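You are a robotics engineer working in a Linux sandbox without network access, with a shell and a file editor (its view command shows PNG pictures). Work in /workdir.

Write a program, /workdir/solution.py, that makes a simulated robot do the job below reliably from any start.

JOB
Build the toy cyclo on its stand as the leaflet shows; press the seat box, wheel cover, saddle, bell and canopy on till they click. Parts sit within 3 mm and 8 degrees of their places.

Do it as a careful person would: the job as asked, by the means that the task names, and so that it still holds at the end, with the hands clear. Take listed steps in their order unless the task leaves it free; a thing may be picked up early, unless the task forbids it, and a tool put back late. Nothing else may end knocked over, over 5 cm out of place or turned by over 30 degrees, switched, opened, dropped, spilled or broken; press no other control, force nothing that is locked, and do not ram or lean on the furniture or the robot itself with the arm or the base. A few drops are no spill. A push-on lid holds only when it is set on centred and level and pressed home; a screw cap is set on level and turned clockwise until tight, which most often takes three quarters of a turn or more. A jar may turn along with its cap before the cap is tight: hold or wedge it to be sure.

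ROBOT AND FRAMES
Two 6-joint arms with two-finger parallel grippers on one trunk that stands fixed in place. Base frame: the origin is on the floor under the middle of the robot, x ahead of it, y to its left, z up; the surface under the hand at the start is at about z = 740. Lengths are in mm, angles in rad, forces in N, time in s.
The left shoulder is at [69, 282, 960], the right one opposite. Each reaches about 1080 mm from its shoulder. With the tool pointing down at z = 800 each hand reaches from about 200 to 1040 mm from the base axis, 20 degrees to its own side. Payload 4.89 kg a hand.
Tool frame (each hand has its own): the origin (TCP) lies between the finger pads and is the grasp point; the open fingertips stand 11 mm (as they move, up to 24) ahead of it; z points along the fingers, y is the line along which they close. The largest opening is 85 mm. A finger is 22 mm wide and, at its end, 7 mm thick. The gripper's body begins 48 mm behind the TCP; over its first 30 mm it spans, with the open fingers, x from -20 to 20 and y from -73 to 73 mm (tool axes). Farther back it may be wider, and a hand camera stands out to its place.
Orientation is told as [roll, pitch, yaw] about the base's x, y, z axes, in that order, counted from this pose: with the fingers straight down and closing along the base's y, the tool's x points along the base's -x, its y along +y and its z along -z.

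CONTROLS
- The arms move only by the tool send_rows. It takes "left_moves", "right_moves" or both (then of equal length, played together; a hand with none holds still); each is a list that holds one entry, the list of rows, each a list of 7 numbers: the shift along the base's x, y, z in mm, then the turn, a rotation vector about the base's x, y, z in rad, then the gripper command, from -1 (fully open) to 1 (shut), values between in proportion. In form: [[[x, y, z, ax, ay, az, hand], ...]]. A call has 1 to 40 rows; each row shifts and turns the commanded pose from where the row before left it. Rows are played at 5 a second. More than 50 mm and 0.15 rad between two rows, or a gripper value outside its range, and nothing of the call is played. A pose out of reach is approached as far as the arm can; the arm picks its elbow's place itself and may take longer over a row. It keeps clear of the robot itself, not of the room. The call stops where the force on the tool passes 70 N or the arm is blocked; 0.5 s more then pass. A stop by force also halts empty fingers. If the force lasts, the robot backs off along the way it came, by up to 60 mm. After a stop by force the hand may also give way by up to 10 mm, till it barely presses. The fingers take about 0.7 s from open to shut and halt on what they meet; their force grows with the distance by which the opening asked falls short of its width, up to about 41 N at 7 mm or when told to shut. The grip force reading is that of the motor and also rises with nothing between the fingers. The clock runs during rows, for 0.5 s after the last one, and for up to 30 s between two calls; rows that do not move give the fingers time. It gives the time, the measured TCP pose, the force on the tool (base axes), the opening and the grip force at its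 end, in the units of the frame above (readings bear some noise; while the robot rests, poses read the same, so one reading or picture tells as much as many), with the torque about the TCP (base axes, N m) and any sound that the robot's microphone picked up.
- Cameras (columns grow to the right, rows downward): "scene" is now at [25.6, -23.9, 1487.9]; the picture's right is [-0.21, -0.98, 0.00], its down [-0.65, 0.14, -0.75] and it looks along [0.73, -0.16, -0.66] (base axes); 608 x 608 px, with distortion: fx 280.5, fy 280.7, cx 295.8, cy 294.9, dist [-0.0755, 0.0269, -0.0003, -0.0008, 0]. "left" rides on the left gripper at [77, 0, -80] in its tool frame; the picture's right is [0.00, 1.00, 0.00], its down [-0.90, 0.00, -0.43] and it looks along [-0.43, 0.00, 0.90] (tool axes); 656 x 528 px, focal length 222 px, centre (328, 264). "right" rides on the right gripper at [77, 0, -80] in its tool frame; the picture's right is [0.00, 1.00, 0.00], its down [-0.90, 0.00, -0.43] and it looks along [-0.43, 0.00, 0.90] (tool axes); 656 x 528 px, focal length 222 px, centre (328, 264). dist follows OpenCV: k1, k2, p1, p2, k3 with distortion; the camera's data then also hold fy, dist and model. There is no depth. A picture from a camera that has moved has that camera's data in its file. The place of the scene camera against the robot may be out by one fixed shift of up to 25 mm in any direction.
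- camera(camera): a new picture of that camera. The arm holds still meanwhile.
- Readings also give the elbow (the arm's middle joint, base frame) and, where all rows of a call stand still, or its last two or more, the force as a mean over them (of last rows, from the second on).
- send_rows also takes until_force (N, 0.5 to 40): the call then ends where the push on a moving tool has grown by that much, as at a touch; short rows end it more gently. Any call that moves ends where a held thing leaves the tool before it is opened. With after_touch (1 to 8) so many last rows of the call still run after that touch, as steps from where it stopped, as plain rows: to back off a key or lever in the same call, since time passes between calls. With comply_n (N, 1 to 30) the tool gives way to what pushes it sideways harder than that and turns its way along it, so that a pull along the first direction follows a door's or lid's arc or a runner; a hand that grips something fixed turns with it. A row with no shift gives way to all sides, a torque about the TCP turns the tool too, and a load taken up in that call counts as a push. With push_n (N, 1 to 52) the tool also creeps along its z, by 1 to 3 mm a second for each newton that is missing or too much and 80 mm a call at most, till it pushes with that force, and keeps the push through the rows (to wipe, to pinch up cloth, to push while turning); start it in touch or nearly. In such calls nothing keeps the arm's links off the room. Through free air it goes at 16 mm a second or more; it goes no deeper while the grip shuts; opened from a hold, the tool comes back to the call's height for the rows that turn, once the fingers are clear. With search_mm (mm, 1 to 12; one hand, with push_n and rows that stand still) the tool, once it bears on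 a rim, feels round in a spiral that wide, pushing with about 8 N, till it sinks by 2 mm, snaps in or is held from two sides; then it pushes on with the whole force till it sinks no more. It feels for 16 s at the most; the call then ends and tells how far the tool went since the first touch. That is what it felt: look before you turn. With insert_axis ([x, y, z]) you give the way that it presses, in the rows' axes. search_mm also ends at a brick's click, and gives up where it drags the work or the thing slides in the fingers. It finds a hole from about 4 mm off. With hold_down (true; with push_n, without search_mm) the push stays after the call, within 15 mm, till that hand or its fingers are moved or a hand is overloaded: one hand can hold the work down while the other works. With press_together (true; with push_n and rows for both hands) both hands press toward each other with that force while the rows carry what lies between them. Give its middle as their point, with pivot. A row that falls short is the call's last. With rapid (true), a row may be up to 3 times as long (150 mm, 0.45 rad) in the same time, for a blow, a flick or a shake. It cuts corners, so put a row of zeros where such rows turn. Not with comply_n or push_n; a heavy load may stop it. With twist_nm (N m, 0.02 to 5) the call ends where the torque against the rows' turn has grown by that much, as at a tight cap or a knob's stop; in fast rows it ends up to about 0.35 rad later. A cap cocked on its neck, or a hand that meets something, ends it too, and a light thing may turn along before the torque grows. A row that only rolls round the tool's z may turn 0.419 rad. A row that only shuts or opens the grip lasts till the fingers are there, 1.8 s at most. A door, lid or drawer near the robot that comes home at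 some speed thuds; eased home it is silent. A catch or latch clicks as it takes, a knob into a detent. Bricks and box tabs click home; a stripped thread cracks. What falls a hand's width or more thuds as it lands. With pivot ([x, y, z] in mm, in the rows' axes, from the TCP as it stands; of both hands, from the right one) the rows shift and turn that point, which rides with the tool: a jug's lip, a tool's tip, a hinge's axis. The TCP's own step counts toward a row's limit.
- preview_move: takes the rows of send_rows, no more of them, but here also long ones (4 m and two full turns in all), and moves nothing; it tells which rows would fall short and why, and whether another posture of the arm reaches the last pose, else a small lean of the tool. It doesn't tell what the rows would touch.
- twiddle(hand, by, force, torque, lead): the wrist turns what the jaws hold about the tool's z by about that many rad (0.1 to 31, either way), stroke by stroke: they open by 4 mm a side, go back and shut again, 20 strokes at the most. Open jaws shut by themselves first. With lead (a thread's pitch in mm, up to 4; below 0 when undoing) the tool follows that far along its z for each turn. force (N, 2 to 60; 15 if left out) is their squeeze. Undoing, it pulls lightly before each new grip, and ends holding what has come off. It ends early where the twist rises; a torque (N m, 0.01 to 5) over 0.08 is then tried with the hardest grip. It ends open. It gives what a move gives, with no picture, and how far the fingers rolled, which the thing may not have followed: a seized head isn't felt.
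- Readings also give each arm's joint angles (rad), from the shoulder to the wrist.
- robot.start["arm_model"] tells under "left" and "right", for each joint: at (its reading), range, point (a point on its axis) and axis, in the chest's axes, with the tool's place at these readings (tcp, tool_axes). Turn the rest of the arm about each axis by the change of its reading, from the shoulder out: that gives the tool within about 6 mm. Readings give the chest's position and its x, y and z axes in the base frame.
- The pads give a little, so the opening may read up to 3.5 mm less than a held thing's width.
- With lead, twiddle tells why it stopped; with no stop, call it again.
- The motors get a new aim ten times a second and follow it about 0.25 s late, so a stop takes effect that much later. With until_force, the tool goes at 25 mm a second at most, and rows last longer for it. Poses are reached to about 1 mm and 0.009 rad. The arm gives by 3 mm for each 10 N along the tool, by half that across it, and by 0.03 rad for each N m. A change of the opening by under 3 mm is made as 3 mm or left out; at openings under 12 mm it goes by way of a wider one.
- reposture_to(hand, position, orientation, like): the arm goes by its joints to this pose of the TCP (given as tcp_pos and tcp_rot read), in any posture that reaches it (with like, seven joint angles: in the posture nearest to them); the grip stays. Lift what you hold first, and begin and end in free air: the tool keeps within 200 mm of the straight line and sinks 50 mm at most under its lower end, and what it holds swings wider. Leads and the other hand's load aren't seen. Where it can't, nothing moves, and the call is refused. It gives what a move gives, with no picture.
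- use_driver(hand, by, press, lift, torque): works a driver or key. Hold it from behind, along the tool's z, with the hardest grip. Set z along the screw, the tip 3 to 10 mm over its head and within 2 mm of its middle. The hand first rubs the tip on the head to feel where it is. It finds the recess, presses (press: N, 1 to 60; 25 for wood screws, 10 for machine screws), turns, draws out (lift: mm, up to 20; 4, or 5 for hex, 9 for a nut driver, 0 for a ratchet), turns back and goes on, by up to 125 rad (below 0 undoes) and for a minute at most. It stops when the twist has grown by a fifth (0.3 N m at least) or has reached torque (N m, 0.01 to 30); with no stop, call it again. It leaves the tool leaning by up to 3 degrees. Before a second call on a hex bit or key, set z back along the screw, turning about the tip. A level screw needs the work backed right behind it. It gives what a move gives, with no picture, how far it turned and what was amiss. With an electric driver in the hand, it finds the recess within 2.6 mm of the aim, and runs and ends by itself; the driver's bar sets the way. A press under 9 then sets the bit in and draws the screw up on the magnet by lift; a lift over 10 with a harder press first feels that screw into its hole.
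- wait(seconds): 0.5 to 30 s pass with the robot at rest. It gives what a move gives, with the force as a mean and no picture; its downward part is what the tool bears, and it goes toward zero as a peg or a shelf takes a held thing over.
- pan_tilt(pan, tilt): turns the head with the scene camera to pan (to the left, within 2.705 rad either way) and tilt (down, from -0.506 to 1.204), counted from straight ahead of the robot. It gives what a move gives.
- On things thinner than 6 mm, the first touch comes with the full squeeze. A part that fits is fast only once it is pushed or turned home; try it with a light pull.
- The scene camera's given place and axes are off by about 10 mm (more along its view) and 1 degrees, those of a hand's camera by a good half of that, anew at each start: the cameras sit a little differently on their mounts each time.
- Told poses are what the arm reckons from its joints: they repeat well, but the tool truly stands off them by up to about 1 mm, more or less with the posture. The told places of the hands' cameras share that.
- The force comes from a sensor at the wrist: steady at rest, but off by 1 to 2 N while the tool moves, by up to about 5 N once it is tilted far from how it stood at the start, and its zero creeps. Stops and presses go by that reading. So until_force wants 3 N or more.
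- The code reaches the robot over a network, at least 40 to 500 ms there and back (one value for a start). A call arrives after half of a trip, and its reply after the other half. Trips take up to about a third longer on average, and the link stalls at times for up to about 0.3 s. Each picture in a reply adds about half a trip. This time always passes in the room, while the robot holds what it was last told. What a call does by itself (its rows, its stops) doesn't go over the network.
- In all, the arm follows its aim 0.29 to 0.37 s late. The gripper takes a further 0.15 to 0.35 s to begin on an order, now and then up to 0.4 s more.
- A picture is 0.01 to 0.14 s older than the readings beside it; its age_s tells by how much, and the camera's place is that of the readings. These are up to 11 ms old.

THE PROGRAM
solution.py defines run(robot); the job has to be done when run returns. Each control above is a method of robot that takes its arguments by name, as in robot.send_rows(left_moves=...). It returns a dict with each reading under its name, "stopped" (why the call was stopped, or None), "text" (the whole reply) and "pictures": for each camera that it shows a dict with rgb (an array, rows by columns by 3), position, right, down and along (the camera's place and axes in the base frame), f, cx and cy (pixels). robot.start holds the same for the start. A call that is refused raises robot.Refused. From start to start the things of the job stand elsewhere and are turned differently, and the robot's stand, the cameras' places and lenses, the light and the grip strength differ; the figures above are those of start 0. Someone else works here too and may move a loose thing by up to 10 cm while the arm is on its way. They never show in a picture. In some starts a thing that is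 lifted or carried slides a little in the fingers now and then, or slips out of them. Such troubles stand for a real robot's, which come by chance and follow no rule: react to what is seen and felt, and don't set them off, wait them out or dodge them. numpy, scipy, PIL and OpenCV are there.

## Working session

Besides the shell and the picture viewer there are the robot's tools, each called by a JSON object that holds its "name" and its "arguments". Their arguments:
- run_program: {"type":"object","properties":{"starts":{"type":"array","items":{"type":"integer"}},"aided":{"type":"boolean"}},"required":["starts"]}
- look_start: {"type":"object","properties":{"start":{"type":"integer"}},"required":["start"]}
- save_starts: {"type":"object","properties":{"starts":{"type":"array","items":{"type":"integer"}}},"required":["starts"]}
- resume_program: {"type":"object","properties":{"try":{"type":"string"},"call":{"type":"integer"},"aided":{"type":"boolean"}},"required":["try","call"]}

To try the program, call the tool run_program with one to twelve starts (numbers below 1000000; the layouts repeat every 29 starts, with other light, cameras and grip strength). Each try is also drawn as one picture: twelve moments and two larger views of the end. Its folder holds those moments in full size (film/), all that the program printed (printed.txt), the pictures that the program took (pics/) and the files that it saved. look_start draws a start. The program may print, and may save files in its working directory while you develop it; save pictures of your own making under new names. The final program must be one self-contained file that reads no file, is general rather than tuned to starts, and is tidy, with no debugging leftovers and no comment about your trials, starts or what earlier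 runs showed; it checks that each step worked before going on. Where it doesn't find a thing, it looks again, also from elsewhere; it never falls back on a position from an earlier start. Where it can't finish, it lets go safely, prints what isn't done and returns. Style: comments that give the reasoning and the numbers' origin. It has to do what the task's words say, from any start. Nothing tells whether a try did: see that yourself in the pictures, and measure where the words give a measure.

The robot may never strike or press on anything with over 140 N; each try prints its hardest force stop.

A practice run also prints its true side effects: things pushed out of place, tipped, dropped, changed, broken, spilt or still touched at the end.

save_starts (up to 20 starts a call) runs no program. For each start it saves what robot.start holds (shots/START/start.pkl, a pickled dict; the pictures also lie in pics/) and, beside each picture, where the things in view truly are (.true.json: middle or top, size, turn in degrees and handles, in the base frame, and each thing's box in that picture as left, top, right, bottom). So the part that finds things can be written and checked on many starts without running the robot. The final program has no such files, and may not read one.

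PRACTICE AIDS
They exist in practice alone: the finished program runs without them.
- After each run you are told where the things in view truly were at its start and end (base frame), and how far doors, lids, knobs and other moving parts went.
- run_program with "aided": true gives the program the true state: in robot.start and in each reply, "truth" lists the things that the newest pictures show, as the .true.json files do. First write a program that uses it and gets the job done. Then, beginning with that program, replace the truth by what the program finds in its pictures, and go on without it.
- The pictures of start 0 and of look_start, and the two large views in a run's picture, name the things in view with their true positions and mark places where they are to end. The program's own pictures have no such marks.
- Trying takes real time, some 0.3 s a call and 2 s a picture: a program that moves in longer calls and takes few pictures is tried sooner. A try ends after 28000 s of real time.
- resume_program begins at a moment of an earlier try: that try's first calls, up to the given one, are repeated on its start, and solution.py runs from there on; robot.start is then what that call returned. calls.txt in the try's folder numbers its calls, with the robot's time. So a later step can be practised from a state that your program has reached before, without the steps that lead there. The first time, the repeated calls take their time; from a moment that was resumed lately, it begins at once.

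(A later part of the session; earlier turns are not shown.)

View /workdir/v/a.png

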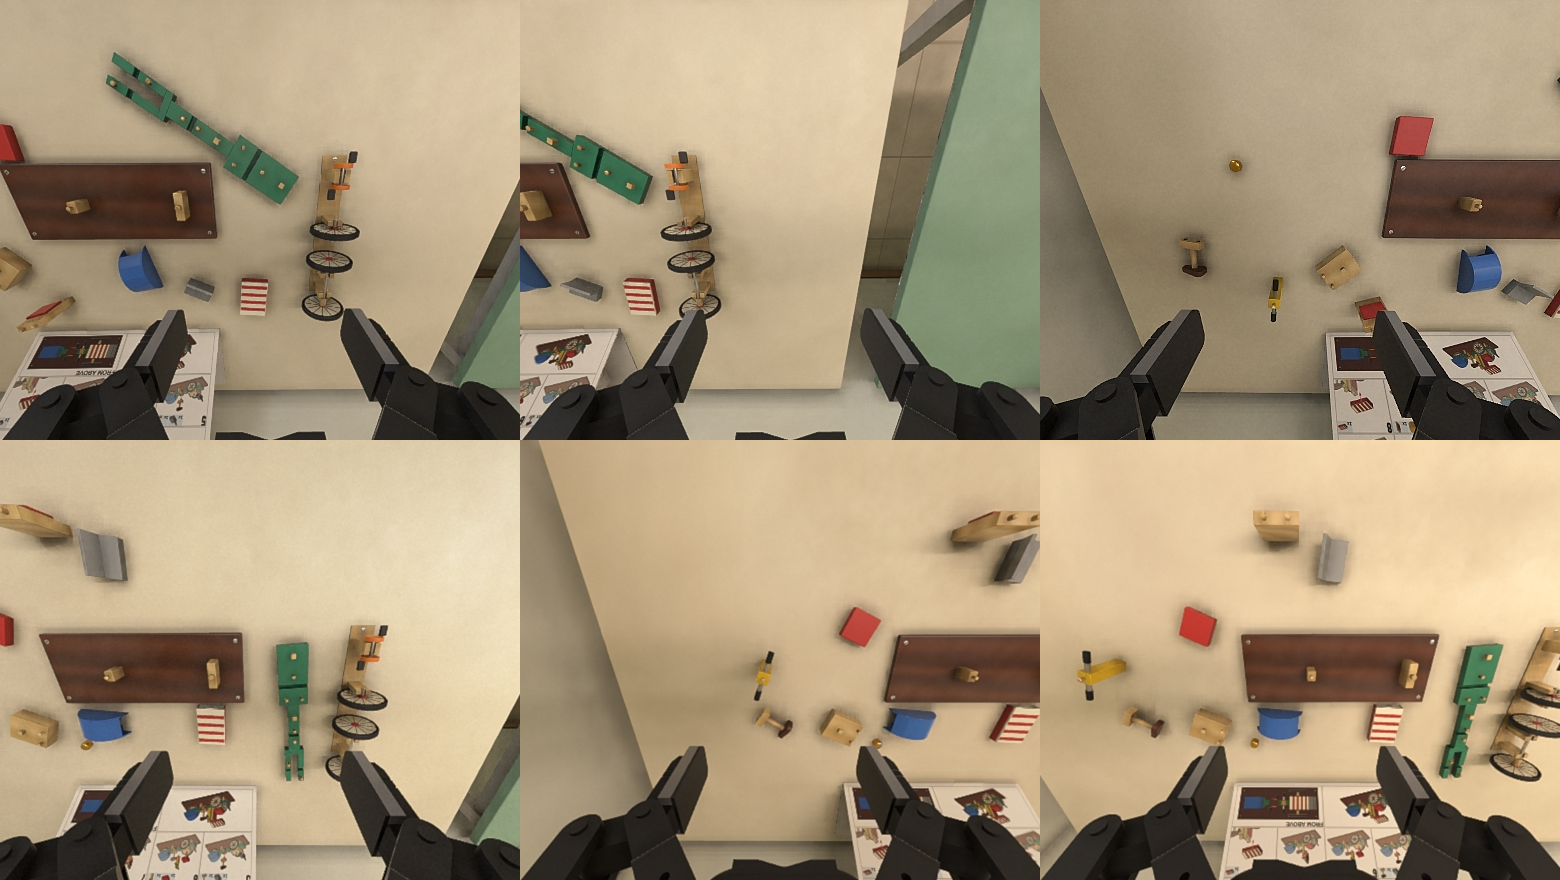

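```bash
cd /workdir; ls; ls src; cat src/a_geom.py; cat src/b_paint.py
```

```text
ba.py
ba2.py
ba3.py
chk.py
col.py
dev.py
lib0.py
lib1.py
lp.py
lv.py
models.py
mont.py
p1.py
p2.py
p3.py
p4.py
p5.py
pics
r1.py
r2.py
r3.py
r4.py
r5.py
runs
shots
solution.py
src
st.pkl
st2.pkl
start0
sv.py
t1.py
tab.py
v
a_geom.py
b_paint.py
c_parts.py
d_vision.py
e_arm.py
import functools
import itertools

import cv2
import numpy as np
from scipy.spatial import ConvexHull, cKDTree
from scipy.spatial.transform import Rotation

# ----------------------------------------------------------------------------
# Poses: 4 x 4 matrices, mm and rad
# ----------------------------------------------------------------------------

X, Y, Z = np.eye(3)
TOOL_DOWN = np.diag([-1.0, 1.0, -1.0])  # the tool's axes at roll = pitch = yaw = 0
DEG = np.pi / 180


def rot(vector):
    return cv2.Rodrigues(np.asarray(vector, float))[0]


def rotvec(matrix):
    return Rotation.from_matrix(matrix[:3, :3]).as_rotvec()


def pose(position=(0, 0, 0), axes=np.eye(3)):
    T = np.eye(4)
    T[:3, :3], T[:3, 3] = axes, position
    return T


def inv(T):
    return pose(-T[:3, :3].T @ T[:3, 3], T[:3, :3].T)


def apply(T, points):
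    return np.asarray(points, float) @ T[:3, :3].T + T[:3, 3]


def shifted(T, by):
    return pose(T[:3, 3] + by, T[:3, :3])


def turned(T, vector, about):
    R = rot(vector)
    return pose(about + R @ (T[:3, 3] - about), R @ T[:3, :3])


def between(A, B, share):
    turn = rotvec(B[:3, :3] @ A[:3, :3].T)
    return pose(A[:3, 3] + share * (B[:3, 3] - A[:3, 3]), rot(share * turn) @ A[:3, :3])


def gap(A, B):
    """Distance and angle between two poses."""
    return norm(A[:3, 3] - B[:3, 3]), norm(rotvec(A[:3, :3] @ B[:3, :3].T))


def norm(v):
    return np.linalg.norm(v, axis=-1)


def unit(v):
    return v / np.maximum(norm(v), 1e-9)[..., None]


def dot(a, b):
    return (a * b).sum(-1)


# ----------------------------------------------------------------------------
# Shapes: unions of convex solids
# ----------------------------------------------------------------------------

class Solid:
    """The convex body between two polygons with equally many corners."""

    def __init__(self, ring_a, ring_b, paint, bevel=0.5):
        a, b = np.array(ring_a, float), np.array(ring_b, float)
        n = len(a)
        self.corners = np.vstack([a, b])
        self.middle = self.corners.mean(0)
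        self.low, self.high = self.corners.min(0), self.corners.max(0)
        self.paint, self.bevel = paint, bevel
        i = np.arange(n)
        j = (i + 1) % n
        caps = [np.cross(r - r.mean(0), r[j] - r.mean(0)).sum(0) for r in (a, b)]
        normals = unit(np.vstack([np.cross(b[j] - a[i], b[i] - a[j]), caps]))
        on_face = np.vstack([a, a[:1], b[:1]])
        self.normals = normals * np.sign(dot(normals, on_face - self.middle))[:, None]
        self.offsets = dot(self.normals, on_face)
        self.faces = [[k, m, n + m, n + k] for k, m in zip(i, j)] + [list(i), list(n + i)]
        # Each edge: its two corners and its two faces.
        self.edges = np.vstack([np.c_[i, j, i, 0 * i + n], np.c_[n + i, n + j, i, 0 * i + n + 1],
                                np.c_[j, n + j, i, j]])

    def depth(self, points):
        """About the distance of points from the solid; below 0 inside."""
        return (points @ self.normals.T - self.offsets).max(1)


def prism(outline, axis, start, end, paint, bevel=0.5):
    """An outline, given in the two other axes, drawn out along axis 0, 1 or 2."""
    outline = np.array(outline, float)
    return Solid(np.insert(outline, axis, start, 1), np.insert(outline, axis, end, 1), paint, bevel)


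def box(x0, x1, y0, y1, z0, z1, paint, bevel=0.5):
    return prism([(x0, y0), (x1, y0), (x1, y1), (x0, y1)], 2, z0, z1, paint, bevel)


def circle(u, v, radius, sides):
    angle = (np.arange(sides) + 0.5) * 2 * np.pi / sides
    return np.c_[u + radius * np.cos(angle), v + radius * np.sin(angle)]


def rod(axis, u, v, radius, start, end, paint, bevel=0.4, sides=16):
    return prism(circle(u, v, radius, sides), axis, start, end, paint, bevel)


class Shape:
    """Solids with sample points along their edges and over their skin."""

    def __init__(self, solids, step=1.5):
        self.solids = solids
        self.corners = np.vstack([s.corners for s in solids])
        self.low, self.high = self.corners.min(0), self.corners.max(0)
        self.middle = (self.low + self.high) / 2
        self.radius = norm(self.corners - self.middle).max()
        self.lows = np.array([s.low for s in solids])
        self.highs = np.array([s.high for s in solids])
        self._sample_edges(step)
        self._sample_skin(2 * step)

    def depth(self, points):
        return np.min([s.depth(points) for s in self.solids], axis=0)

    def _sample_edges(self, step):
        rows, first = [], 0
        for s in self.solids:
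            length = norm(s.corners[s.edges[:, 0]] - s.corners[s.edges[:, 1]])
            for (a, b, f, g), size in zip(s.edges, length):
                count = max(1, round(size / step))
                rows += [(first + a, first + b, (k + 0.5) / count, size / count, s.bevel,
                          *s.normals[f], *s.normals[g]) for k in range(count)]
            first += len(s.corners)
        rows = np.array(rows)
        a, b = self.corners[rows[:, 0].astype(int)], self.corners[rows[:, 1].astype(int)]
        points = a + rows[:, 2:3] * (b - a)
        keep = self.depth(points) > -0.05
        rows = rows[keep]
        self.edge_ends = rows[:, :3]
        self.edge_point, self.edge_way = points[keep], unit(b - a)[keep]
        self.edge_length, self.edge_bevel = rows[:, 3], rows[:, 4]
        self.edge_face_a, self.edge_face_b = rows[:, 5:8], rows[:, 8:11]

    def _sample_skin(self, step):
        """Points spread evenly by area, without those buried in another solid."""
        rows = []
        for s in self.solids:
            face, tri = zip(*[(k, (f[0], f[m], f[m + 1]))
                              for k, f in enumerate(s.faces) for m in range(1, len(f) - 1)])
            a, b, c = s.corners[np.array(tri).T]
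            area = np.cumsum(norm(np.cross(b - a, c - a)) / 2)
            count = max(6, round(area[-1] / step ** 2))
            k = np.arange(count) + 0.5
            pick = np.searchsorted(area, k / count * area[-1])
            u, v = k * 0.754878 % 1, k * 0.569840 % 1  # the R2 low-discrepancy sequence
            u, v = np.where(u + v > 1, 1 - u, u), np.where(u + v > 1, 1 - v, v)
            points = a[pick] + u[:, None] * (b - a)[pick] + v[:, None] * (c - a)[pick]
            rows.append(np.c_[points, s.normals[np.array(face)[pick]],
                              np.full(count, area[-1] / count), np.full(count, PAINT[s.paint])])
        rows = np.vstack(rows)
        rows = rows[self.depth(rows[:, :3] + 0.05 * rows[:, 3:6]) > 0]
        self.skin, self.skin_normal = rows[:, :3], rows[:, 3:6]
        self.skin_area, self.skin_paint = rows[:, 6], rows[:, 7].astype(int)


def cast(eye, rays, bodies):
    """The first hit of unit rays on (shape, pose) bodies: distance, body, paint and normal."""
    count = len(rays)
    far, owner = np.full(count, np.inf), np.full(count, -1)
    paint, normal = np.full(count, PAINT["table"]), np.zeros((count, 3))
    for index, (shape, T) in enumerate(bodies):
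        origin = apply(inv(T), eye)
        to_middle = shape.middle - origin
        local = rays @ T[:3, :3]
        near = np.flatnonzero(to_middle @ to_middle - (local @ to_middle) ** 2 < shape.radius ** 2)
        if not len(near):
            continue
        local = np.where(np.abs(local[near]) < 1e-9, 1e-9, local[near])
        enter, leave = np.full((len(shape.solids), len(near)), 0.0), np.inf
        for axis in range(3):  # the solids' bounding boxes sort out most rays
            t0 = np.outer(shape.lows[:, axis] - origin[axis], 1 / local[:, axis])
            t1 = np.outer(shape.highs[:, axis] - origin[axis], 1 / local[:, axis])
            enter, leave = np.maximum(enter, np.minimum(t0, t1)), np.minimum(leave, np.maximum(t0, t1))
        for s, through in zip(shape.solids, enter <= leave):
            k = np.flatnonzero(through)
            if not len(k):
                continue
            slope = local[k] @ s.normals.T
            t = (s.offsets - s.normals @ origin) / np.where(np.abs(slope) < 1e-9, 1e-9, slope)
            entries = np.where(slope <= -1e-9, t, -np.inf)
            face, t_in = entries.argmax(1), entries.max(1)
            hit = (t_in > 0) & (t_in <= np.where(slope > -1e-9, t, np.inf).min(1)) & (t_in < far[near[k]])
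            k = near[k[hit]]
            far[k], owner[k], paint[k] = t_in[hit], index, PAINT[s.paint]
            normal[k] = s.normals[face[hit]] @ T[:3, :3].T
    return far, owner, paint, normal


# The paints as the hand cameras show them beside a table top of (190, 180, 150).
COLOURS = {
    "table": (190, 180, 150), "green": (40, 95, 62), "blue": (45, 85, 140), "red": (150, 40, 35),
    "yellow": (165, 130, 25), "gold": (150, 105, 15), "orange": (185, 95, 30), "wood": (165, 130, 75),
    "brown": (70, 42, 32), "grey": (100, 98, 88), "black": (35, 35, 33), "cream": (190, 180, 150),
    "steel": (140, 138, 125), "paper": (190, 180, 160), "hand": (25, 25, 22),
}
PAINT = {name: index for index, name in enumerate(COLOURS)}
```

```bash
cd /workdir; cat src/c_parts.py; cat src/d_vision.py
```

```text
# ----------------------------------------------------------------------------
# The kit, as measured on the parts. Every part is drawn as it sits on the
# cyclo: x toward the rear, z up, its underside (or its axle) at z = 0.
# ----------------------------------------------------------------------------

TABLE_Z = 740.0
PEG_HEIGHT = 10.0


def peg(x, y, z, radius=3.0):
    shaft, tip = circle(x, y, radius, 16), circle(x, y, radius - 1.2, 16)
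    return [prism(shaft, 2, z, z + 7.9, "wood", 0),
            Solid(np.insert(shaft, 2, z + 7.9, 1), np.insert(tip, 2, z + 9.4, 1), "wood", 0)]


def square_peg(x, z):
    return [box(x - 3.8, x + 3.8, -3.8, 3.8, z, z + PEG_HEIGHT, "wood", 0.8)]


def grooved_bar(x0, x1, y0, y1, groove):
    return [box(x0, groove - 3.7, y0, y1, 0, 15.9, "green"),
            box(groove - 3.7, groove + 3.7, y0, y1, 0, 7.6, "green"),
            box(groove + 3.7, x1, y0, y1, 0, 15.9, "green")]


def wheel(y):
    return [rod(1, 0, 0, 39.9, y - 4.6, y + 4.6, "black", 1.5, 48),
            rod(1, 0, 0, 33.5, y - 4.65, y + 4.65, "cream", 0, 32),
            rod(1, 0, 0, 6.5, y - 6, y + 6, "red")]


def arch(radius, start, corners):
    """The wheel cover's outline; its centre lies 5 mm below the cover's foot."""
    angle = np.linspace(start, np.pi - start, corners)
    return np.c_[radius * np.cos(angle), radius * np.sin(angle) - 5]


def mirrored(half):
    return half + [(x, -y) for x, y in half[::-1]]


def bell_ring(radius, z):
    return np.insert(circle(0, 0, radius, 24), 2, z, 1)


def leaflet_panel(y0, y1, up0, up1, lift, paint):
    """A patch of the leaflet, which leans back by 30.4 degrees from its lower edge."""
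    lean = pose(axes=rot(-30.4 * DEG * Y))
    corners = box(-3 if lift == 0 else 0, lift, y0, y1, up0, up1, paint).corners
    return Solid(apply(lean, corners[:4]), apply(lean, corners[4:]), paint, 0)


STAND = Shape(
    [box(-49.3, 294.4, -64.3, 64.3, 0, 12, "brown", 1.5), box(-6.6, 6.6, -21.8, 21.8, 12, 43.8, "wood", 0.8),
     box(165.3, 178.7, -8.7, 8.7, 12, 43.8, "wood", 0.8)] + peg(0, 0, 43.8, 4.7) + peg(172, 0, 43.8)
    + [rod(2, x, y, 3.5, 12, 12.8, "steel") for x in (-38, 283) for y in (-52, 52)], step=2.0)
RACK = Shape(
    [box(-20, 20, -115, 145, 0, 3.8, "wood")]
    + [box(x0, x1, y - half, y + half, z0, z1, "wood")
       for y, half in ((-85, 9), (-13, 4), (13, 4), (84, 5), (126, 5))
       for x0, x1, z0, z1 in ((-12, 12, 3.8, 42.6), (-12, -3.7, 42.6, 49.6), (3.7, 12, 42.6, 49.6))], step=2.0)
LEAFLET = Shape([leaflet_panel(-210, 210, 3, 303, 0, "paper"),
                 leaflet_panel(10, 193, 19, 88, 0.2, "brown")], step=5.0)

SHAPES = {
    "frame": Shape(
        grooved_bar(-75, 38, -26.9, 26.9, 0) + grooved_bar(38, 142, -10.9, 10.9, 105)
        + [box(142, 152, -19.9, 19.9, 0, 15.9, "green")]
        + grooved_bar(152, 228, 8.1, 19.9, 195) + grooved_bar(152, 228, -19.9, -8.1, 195)
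        + square_peg(-57, 15.9) + square_peg(62, 15.9)
        + [s for x, y in ((-20, 0), (24, 14), (24, -14), (93, 0), (117, 0), (175, -14), (215, 14))
           for s in peg(x, y, 15.9)]),
    "single wheel": Shape(wheel(0) + [rod(1, 0, 0, 2.9, -20, 20, "steel")]),
    "pedal crank": Shape(
        [rod(1, 0, 0, 13.9, 12, 18, "orange", 0.5, 32), rod(1, 0, 0, 13.9, -18, -12, "orange", 0.5, 32),
         rod(1, 0, 0, 2.9, -12, 12, "steel"),
         box(8.2, 19.8, 18, 33.8, -2.7, 2.7, "black", 1), box(-19.8, -8.2, -33.8, -18, -2.7, 2.7, "black", 1)]),
    "front wheel pair": Shape(
        wheel(50) + wheel(-50) + [rod(1, 0, 0, 2.9, -28.5, 28.5, "steel"),
                                  rod(1, 0, 0, 5.9, 28.5, 44, "wood"), rod(1, 0, 0, 5.9, -44, -28.5, "wood")]),
    "wheel cover": Shape(
        [prism(arch(47.25, 0.106, 21), 1, 20.7, 23.4, "blue", 0),
         prism(arch(47.25, 0.106, 21), 1, -23.4, -20.7, "blue", 0),
         prism(arch(47.5, 0.59, 17), 1, -20.7, 20.7, "blue", 0),
         box(-30, 30, 7.5, 20.7, 0, 21.4, "blue"), box(-30, 30, -20.7, -7.5, 0, 21.4, "blue")]),
    "seat box": Shape([box(-33.8, 33.8, -26.8, 26.8, 0, 27.8, "wood")] + square_peg(-8, 27.8)
                      + peg(27, 14, 27.8) + peg(27, -14, 27.8)),
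    "footrest": Shape([box(-15.9, 15.9, -26.8, 26.8, 0, 15.9, "grey"),
                       prism([(-15.8, 15.9), (-9.1, 15.9), (-19.4, 40.3), (-23.8, 37.5)], 1, -26.8, 26.8, "grey")]),
    "saddle": Shape([box(-18.9, 18.9, -9.9, 9.9, 0, 13.8, "wood"), rod(2, 0, 0, 5, 13.8, 56.3, "wood", 0),
                     prism(mirrored([(-23.8, 5.2), (8.7, 14.6), (15.4, 13.9), (19.4, 8.8)]),
                           2, 56.3, 67.5, "brown", 1.5)]),
    "seat pad": Shape([box(-24.8, 24.8, -24.8, 24.8, 0, 16.9, "red", 1.5)]),
    "handlebar": Shape([box(-9.9, 9.9, -9.9, 9.9, 0, 79.9, "yellow", 1), rod(1, 0, 72, 4, -24, 24, "steel"),
                        rod(1, 0, 72, 5, 24, 42, "black"), rod(1, 0, 72, 5, -42, -24, "black")] + peg(0, 0, 79.9)),
    "bell": Shape([Solid(bell_ring(*a), bell_ring(*b), "gold", 0) for a, b in
                   itertools.pairwise([(9, 0), (9, 11.5), (8, 14.6), (4.5, 16.4)])], step=1.0),
    "backrest": Shape([box(-6.9, 6.9, -26.9, 26.9, 0, 79.8, "wood"), box(-11.8, -6.9, -22.7, 22.7, 22.3, 65, "red", 1.5)]
                      + peg(0, 14, 79.8) + peg(0, -14, 79.8)),
    "canopy": Shape(
        [box(-41, 41, -27, 27, 16.3, 19, "cream"), box(-41, 41, 23.9, 26.9, 0, 16.3, "red"),
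         box(-41, 41, -26.9, -23.9, 0, 16.3, "red"), box(-41, -38, -23.9, 23.9, 0, 16.3, "red"),
         box(27, 41, -23.9, 23.9, 0, 16.3, "cream")]
        + [box(x - 4, x + 4, -26, 26, 19, 19.1, "red", 0) for x in (-30, -12, 6, 24)]),
}


# ----------------------------------------------------------------------------
# Pictures and edge fitting
# ----------------------------------------------------------------------------

def tint(rgb):
    """Log brightness and two log colour ratios: light and colour cast only add to them."""
    r, g, b = np.moveaxis(np.log(np.asarray(rgb, np.float32) + 12), -1, 0)
    return np.stack([(r + g + b) / 3, r - g, g - b], -1)


GAMMA = 2.2  # of the pictures; edges blur in linear light
TINTS = tint(list(COLOURS.values()))
EDGE_WEIGHTS = np.array([0.45, 1.3, 1.0], np.float32)  # shadows change brightness, not colour


class View:
    """One picture with its camera. mount: told camera axes -> true ones."""

    def __init__(self, picture, side=None):
        self.rgb = picture["rgb"].astype(np.float32)
        self.light = 255 * (self.rgb / 255) ** GAMMA
        self.tints = tint(cv2.GaussianBlur(self.rgb, (0, 0), 0.7))
        axes = np.array([picture["right"], picture["down"], picture["along"]]).T
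        self.told = pose(picture["position"], Rotation.from_matrix(axes).as_matrix())
        self.f = np.array([picture["f"], picture.get("fy", picture["f"])])
        self.centre = np.array([picture["cx"], picture["cy"]]) - 0.5
        self.dist = np.array(picture.get("dist", np.zeros(5)), float)
        self.side, self.mount, self.hand = side, np.eye(4), []

    @property
    def camera(self):
        return self.told @ self.mount

    def pixels(self, local):
        """Pixels of points given in the camera's axes."""
        xy = local[..., :2] / np.maximum(local[..., 2:], 1e-3)
        if self.dist.any():
            k1, k2, p1, p2, k3 = self.dist
            x, y = xy[..., 0], xy[..., 1]
            r2 = np.minimum(x * x + y * y, 4.0)
            radial = 1 + r2 * (k1 + r2 * (k2 + r2 * k3))
            xy = np.stack([x * radial + 2 * p1 * x * y + p2 * (r2 + 2 * x * x),
                           y * radial + 2 * p2 * x * y + p1 * (r2 + 2 * y * y)], -1)
        return xy * self.f + self.centre

    def project(self, points):
        return self.pixels(apply(inv(self.camera), points))

    def rays(self, pixels):
        xy = (pixels - self.centre) / self.f
        if self.dist.any():
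            xy = cv2.undistortPoints(xy.reshape(-1, 1, 2), np.eye(3), self.dist).reshape(xy.shape)
        return unit(np.c_[xy, np.ones(len(xy))]) @ self.camera[:3, :3].T

    def inside(self, pixels, margin=3):
        size = np.array(self.rgb.shape[1::-1])
        return ((pixels > margin) & (pixels < size - 1 - margin)).all(-1)


def sample(image, pixels):
    pixels = pixels.astype(np.float32)
    return cv2.remap(image, pixels[..., 0], pixels[..., 1], cv2.INTER_LINEAR,
                     borderMode=cv2.BORDER_REPLICATE)


def outline(view, shape, T, others, spacing=2.5):
    """The visible borders between paints that a shape would show at pose T.

    Gives per border point: its place on the shape, the way across it in the
    picture, the step in tint that is due there, and the index of its sample.
    """
    to_camera = inv(view.camera) @ T
    eye = inv(to_camera)[:3, 3]
    sight = shape.edge_point - eye
    front_a, front_b = dot(shape.edge_face_a, sight) < 0, dot(shape.edge_face_b, sight) < 0
    bend = dot(shape.edge_face_a, shape.edge_face_b)
    rim = front_a != front_b
    k = np.flatnonzero(rim | (front_a & front_b & (bend < 0.8)))
    points, way = shape.edge_point[k], shape.edge_way[k]
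    # A rounded edge shows its rim a little inside of the sharp one.
    faces = shape.edge_face_a[k] + shape.edge_face_b[k]
    out = unit(np.cross(way, sight[k]))
    out *= np.sign(dot(out, faces))[:, None]
    points = points + (rim[k] * shape.edge_bevel[k])[:, None] * (out - faces / (1 + bend[k])[:, None])
    local = apply(to_camera, points)
    at = view.pixels(local)
    along = view.pixels(apply(to_camera, points + 0.1 * way)) - at
    # Thin the samples out to one for every few pixels of border.
    share = np.minimum(norm(along) * 10 * shape.edge_length[k] / spacing, 1)
    keep = (local[:, 2] > 15) & view.inside(at) & (k * 0.618034 % 1 < share)
    k, points, at, along, local = k[keep], points[keep], at[keep], unit(along[keep]), local[keep]
    across = np.c_[-along[:, 1], along[:, 0]]
    if not len(k):
        return points, across, np.zeros((0, 3)), k
    rays = view.rays(np.vstack([at + d * across for d in (-2.2, -0.9, 0, 0.9, 2.2)]))
    far, owner, paint, _ = cast(view.camera[:3, 3], rays, [(shape, T)] + others + view.hand)
    far, owner, paint = far.reshape(5, -1), owner.reshape(5, -1), paint.reshape(5, -1)
    distance = norm(local)
    keep = ((far[2] > distance - 2) & (paint[1] != paint[3]) & (paint[0] == paint[1]) & (paint[3] == paint[4])
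            & ((owner[1] == 0) | (owner[3] == 0)) & (paint != PAINT["hand"]).all(0))
    due = (TINTS[paint[3]] - TINTS[paint[1]]) * EDGE_WEIGHTS
    keep &= norm(due) > 0.1
    return points[keep], across[keep], due[keep], k[keep]


def find_edges(view, at, across, due, reach):
    """Searches across each border point for its step: pixel and clearness (0 to 1)."""
    t = np.arange(-reach - 1, reach + 1.01, 0.5)
    profile = sample(view.tints, at[:, None] + t[:, None] * across[:, None]) * EDGE_WEIGHTS
    step = profile[:, 4:] - profile[:, :-4]
    t = t[2:-2]
    response = dot(step, unit(due)[:, None])
    response *= np.clip(response / (norm(step) + 1e-6), 0, 1)  # steps of another colour count less
    strength = np.minimum(response / (0.5 * norm(due)[:, None]), 1.5)
    peak = np.zeros_like(response, bool)
    peak[:, 1:-1] = (response[:, 1:-1] >= response[:, :-2]) & (response[:, 1:-1] > response[:, 2:])
    score = np.where(peak, strength * np.exp(-0.5 * (t / reach) ** 2), 0)
    best = score.argmax(1)
    clear = np.where(score.max(1) > 0, np.clip(strength[np.arange(len(at)), best], 0, 1), 0)
    found = at + t[best][:, None] * across
    # The logarithm draws a blurred edge to its dark side, so the fine place is the
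    # centroid of the step in the plain values, with brightness again counting less.
    u = np.arange(-2, 2.01, 0.5)
    for _ in range(2):
        values = sample(view.light, found[:, None] + u[:, None] * across[:, None])
        rise = values[:, -2:].mean(1) - values[:, :2].mean(1)
        grey = unit(values.mean(1))
        rise -= 0.85 * dot(rise, grey)[:, None] * grey
        slope = np.maximum(dot(np.diff(values, axis=1), rise[:, None]), 0) ** 2
        found += (slope @ (u[1:] - 0.25) / (slope.sum(1) + 1e-6))[:, None] * across
    return found, clear
```

```bash
cd /workdir; cat src/e_arm.py; cat dev.py; cat p5.py
```

```text
# ----------------------------------------------------------------------------
# Arms
# ----------------------------------------------------------------------------

CAMERA_IN_TOOL = np.array([77.0, 0.0, -80.0])
FULL_OPENING = 85.0


def fingertip(opening):
    """How far the tips stand ahead of the TCP: 11 to 24 mm, swung on links of 57 mm."""
    return 11 + 0.935 * (np.sqrt(57.15 ** 2 - (opening / 2 - 4.9) ** 2) - 43.05)


@functools.cache
def hand_solids(opening, with_body=True):
    """The gripper in the tool's axes; its own camera sees only the fingers and the palm."""
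    half, tip, share = opening / 2, fingertip(opening), opening / FULL_OPENING
    knuckle_y, knuckle_z = 55 + 8 * share, -67 - 21 * share
    links = np.array([(half + 0.5, tip - 38), (half + 13, tip - 37), (half + 30, tip - 44), (half + 33, tip - 50),
                      (knuckle_y + 7, knuckle_z), (knuckle_y, knuckle_z - 8), (30, -97), (6, -80)])
    links = links[ConvexHull(links).vertices]
    solids = [prism([(21, -48), (40, -80), (38, -100), (-38, -100), (-40, -80), (-21, -48)], 0, -22, 22, "hand")]
    for side in (1, -1):
        solids += [box(-11, 11, side * half, side * (half + 7), tip - 38, tip, "hand"),
                   box(-8, 8, side * (half + 7), side * (half + 12.5), tip - 40, tip - 6, "hand"),
                   prism(links * (side, 1), 0, -19.5, 19.5, "hand")]
    if with_body:  # wrist, camera and the connector opposite it
        solids += [rod(2, 0, 0, 41, -210, -92, "hand", sides=10), box(38, 101, -16, 16, -126, -78, "hand"),
                   box(-63, -30, -18, 18, -122, -80, "hand")]
    return solids


@functools.cache
def hand_in_view(opening):
    """What the hand hides from its camera, with a millimetre to spare."""
    solids = []
    for s in hand_solids(opening, False):
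        grown = s.corners + np.sign(s.corners - s.middle) * (1.0, 0.5, 1.0)
        solids.append(Solid(*np.split(grown, 2), "hand"))
    return Shape(solids, step=10)


class Arm:
    """One arm: its readings, its kinematics and plain moves."""

    def __init__(self, robot, side):
        self.robot, self.side = robot, side
        model = robot.start["arm_model"][side]
        point, axis = np.array(model["point"]), np.array(model["axis"])
        flat = np.eye(3) - np.outer(axis[1], axis[1])
        wrist = point[5] + axis[5] * ((point[6] - point[5]) @ axis[5])
        self.base = point[0] + robot.start["chest position"]
        self.sense = np.sign(axis[0][2])  # the left arm mirrors the right
        self.upper, self.fore = norm((point[3] - point[1]) @ flat), norm((point[4] - point[3]) @ flat)
        self.link, self.offset = norm((wrist - point[4]) @ flat), (wrist - point[0]) @ axis[1]
        self.tool_length = norm(model["tcp"] - wrist)
        # Stay clear of the joints' stops, and of a stretched elbow or wrist, where the arm is unsteady.
        self.limits = np.delete(model["range"], 2, 0) + (0.06, -0.06)
        self.limits[2, 0], self.limits[4] = 0.3, (0.5, np.pi - 0.5)
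        self.mount = np.eye(4)
        self.grip = -1.0
        self.read(robot.start)

    def read(self, reply):
        turn = Rotation.from_euler("xyz", reply[f"{self.side}_tcp_rot"]).as_matrix()
        self.tool = pose(reply[f"{self.side}_tcp_pos"], turn @ TOOL_DOWN)
        self.opening = reply[f"{self.side}_grip_width"]
        self.force = np.array(reply[f"{self.side}_contact_force"])
        return reply

    def solve(self, T):
        """Joint angles (elbow up) and the arm's line from shoulder to wrist; None out of reach."""
        ahead = T[:3, 2]
        wrist = T[:3, 3] - self.tool_length * ahead - self.base
        span = np.hypot(wrist[0], wrist[1])
        if span < abs(self.offset) + 60:
            return None
        pan = np.arctan2(wrist[1], wrist[0]) - np.arcsin(self.offset / span)
        outward, sideways = np.array([np.cos(pan), np.sin(pan), 0]), np.array([-np.sin(pan), np.cos(pan), 0])
        link = unit(np.cross(ahead, sideways))
        end = wrist - self.link * link
        r, z = end @ outward, end[2]
        cosine = (r * r + z * z - self.upper ** 2 - self.fore ** 2) / (2 * self.upper * self.fore)
        if abs(cosine) >= 1:
            return None
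        elbow = np.arccos(cosine)
        shoulder = np.arctan2(r, z) - np.arctan2(self.fore * np.sin(elbow), self.upper + self.fore * cosine)
        roll = np.arctan2(link @ T[:3, 1], -link @ T[:3, 0])
        q = np.array([self.sense * pan, shoulder, elbow, shoulder + elbow + np.arctan2(link[2], link @ outward),
                      np.arccos(np.clip(self.sense * ahead @ sideways, -1, 1)), self.sense * roll])
        bend = self.upper * (np.sin(shoulder) * outward + np.cos(shoulder) * Z)
        return q, self.base + np.array([bend, r * outward + z * Z, end, wrist])

    def joints(self, T, slack=0.0):
        solution = self.solve(T)
        if solution is None:
            return None
        q = solution[0]
        return q if (q > self.limits[:, 0] - slack).all() and (q < self.limits[:, 1] + slack).all() else None

    def axes(self, q):
        """The tool's axes at joint angles q."""
        return (rot(self.sense * q[0] * Z) @ rot((q[1] + q[2] - q[3]) * Y) @ rot(self.sense * (np.pi / 2 - q[4]) * X)
                @ TOOL_DOWN @ rot(self.sense * q[5] * Z))

    def path(self, A, B, step=40.0):
        """Poses on the straight line from A to B, turning the way that the last joint's stops allow."""
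        a, b = self.solve(A), self.solve(B)
        distance, angle = gap(A, B)
        if a and b and (angle > 1.2 or abs(a[0][5] - b[0][5]) > 2.2):
            middle = pose((A[:3, 3] + B[:3, 3]) / 2, self.axes((a[0] + b[0]) / 2))
            if self.solve(middle) and max(gap(A, middle)[1], gap(middle, B)[1]) < 2.9:
                return self._line(A, middle, step) + self._line(middle, B, step)
        return self._line(A, B, step)

    @staticmethod
    def _line(A, B, step):
        distance, angle = gap(A, B)
        count = int(max(distance / step, angle / 0.14)) + 1  # a row may turn by 0.15 rad
        return [between(A, B, k / count) for k in range(1, count + 1)]

    def send(self, rows, **options):
        rows = [[*map(float, row), self.grip] for row in rows]
        return self.read(self.robot.send_rows(**{f"{self.side}_moves": [rows]}, **options))

    def follow(self, poses, **options):
        """Goes through the poses; gives the last reply, which tells of any stop."""
        rows = [np.r_[B[:3, 3] - A[:3, 3], rotvec(B[:3, :3] @ A[:3, :3].T)]
                for A, B in itertools.pairwise([self.tool] + poses)]
        for first in range(0, len(rows), 40):
            reply = self.send(rows[first:first + 40], **options)
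            if reply["stopped"]:
                break
        return reply

    def move(self, T, step=40.0, **options):
        return self.follow(self.path(self.tool, T, step), **options)

    def set_opening(self, opening):
        self.grip = float(np.clip(1 - 2 * opening / FULL_OPENING, -1, 1))
        return self.send(np.zeros((2, 6)))

    def look(self):
        view = View(self.robot.camera(camera=self.side)["pictures"][self.side], self.side)
        view.mount, view.hand = self.mount, [(hand_in_view(round(self.opening)), self.tool)]
        return view
import pickle,glob,json,sys,os,time
for _f in ['a_geom','b_paint','d_vision']: exec(open(f'/workdir/src/{_f}.py').read())
def loadview(f):
    d=pickle.load(open(f,'rb')); side,p=list(d['pictures'].items())[0]
    v=View(p,side); v.d=d; v.name=os.path.basename(f)[:-4]; return v
def rect(v,T,ax,val,u0,u1,w0,w1,S=6,grid=10):
    U,W=np.meshgrid(np.arange(u0,u1,1/S),np.arange(w1,w0,-1/S))
    P=np.insert(np.stack([U,W],-1),ax,val,2)
    px=v.project(apply(T,P)).astype('f4')
    im=cv2.remap(v.rgb,px[...,0],px[...,1],cv2.INTER_CUBIC).clip(0,255)
    im=(255*(im/255)**0.7).astype('u1')[:,:,::-1].copy()
    for u in np.arange(np.ceil(u0/grid)*grid,u1,grid):
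        x=int((u-u0)*S); im[::3,x]=(255,0,255); cv2.putText(im,str(int(u)),(x+1,10),0,0.35,(0,0,0),1)
    for w in np.arange(np.ceil(w0/grid)*grid,w1,grid):
        y=min(int((w1-w)*S),len(im)-1); im[y,::3]=(255,0,255); cv2.putText(im,str(int(w)),(0,y-2),0,0.35,(0,0,0),1)
    return im
def tile(ims,cols):
    h=max(i.shape[0] for i in ims); w=max(i.shape[1] for i in ims)
    ims=[np.pad(i,((0,h-i.shape[0]),(0,w-i.shape[1]),(0,0))) for i in ims]
    while len(ims)%cols: ims.append(np.zeros_like(ims[0]))
    return np.vstack([np.hstack(ims[i:i+cols]) for i in range(0,len(ims),cols)])
def yawpose(x,y,z,deg): return pose((x,y,z),rot(Z*deg*DEG))
import pickle
def run(robot):
    A={s:Arm(robot,s) for s in ('left','right')}
    for a in A.values():
        q=a.joints(a.tool); print(a.side,np.round(q-np.delete(robot.start[a.side+'_joint angles'],2),3),np.abs(a.axes(q)-a.tool[:3,:3]).max().round(4),a.upper,a.fore,a.link,a.offset,a.tool_length)
    out=[]; truth={t['name']:t for t in robot.start['truth']}
    def pic(a):
        d=robot.camera(camera=a.side); out.append((a.side,d['pictures'][a.side],a.tool,a.opening))
        for t in d.get('truth',[]): truth[t['name']]=t
    A['right'].move(pose((520,-480,1060),TOOL_DOWN))
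    for side,st in (('left',[(520,100),(780,100),(780,380),(520,380)]),('right',[(520,-480),(780,-480),(780,-170),(520,-170)])):
        for x,y in st:
            r=A[side].move(pose((x,y,1060),TOOL_DOWN)); pic(A[side])
            if r['stopped']: print(r['stopped'])
    pickle.dump((out,truth,{t['name']:t for t in robot.start['truth']}),open('survey.pkl','wb'))
```

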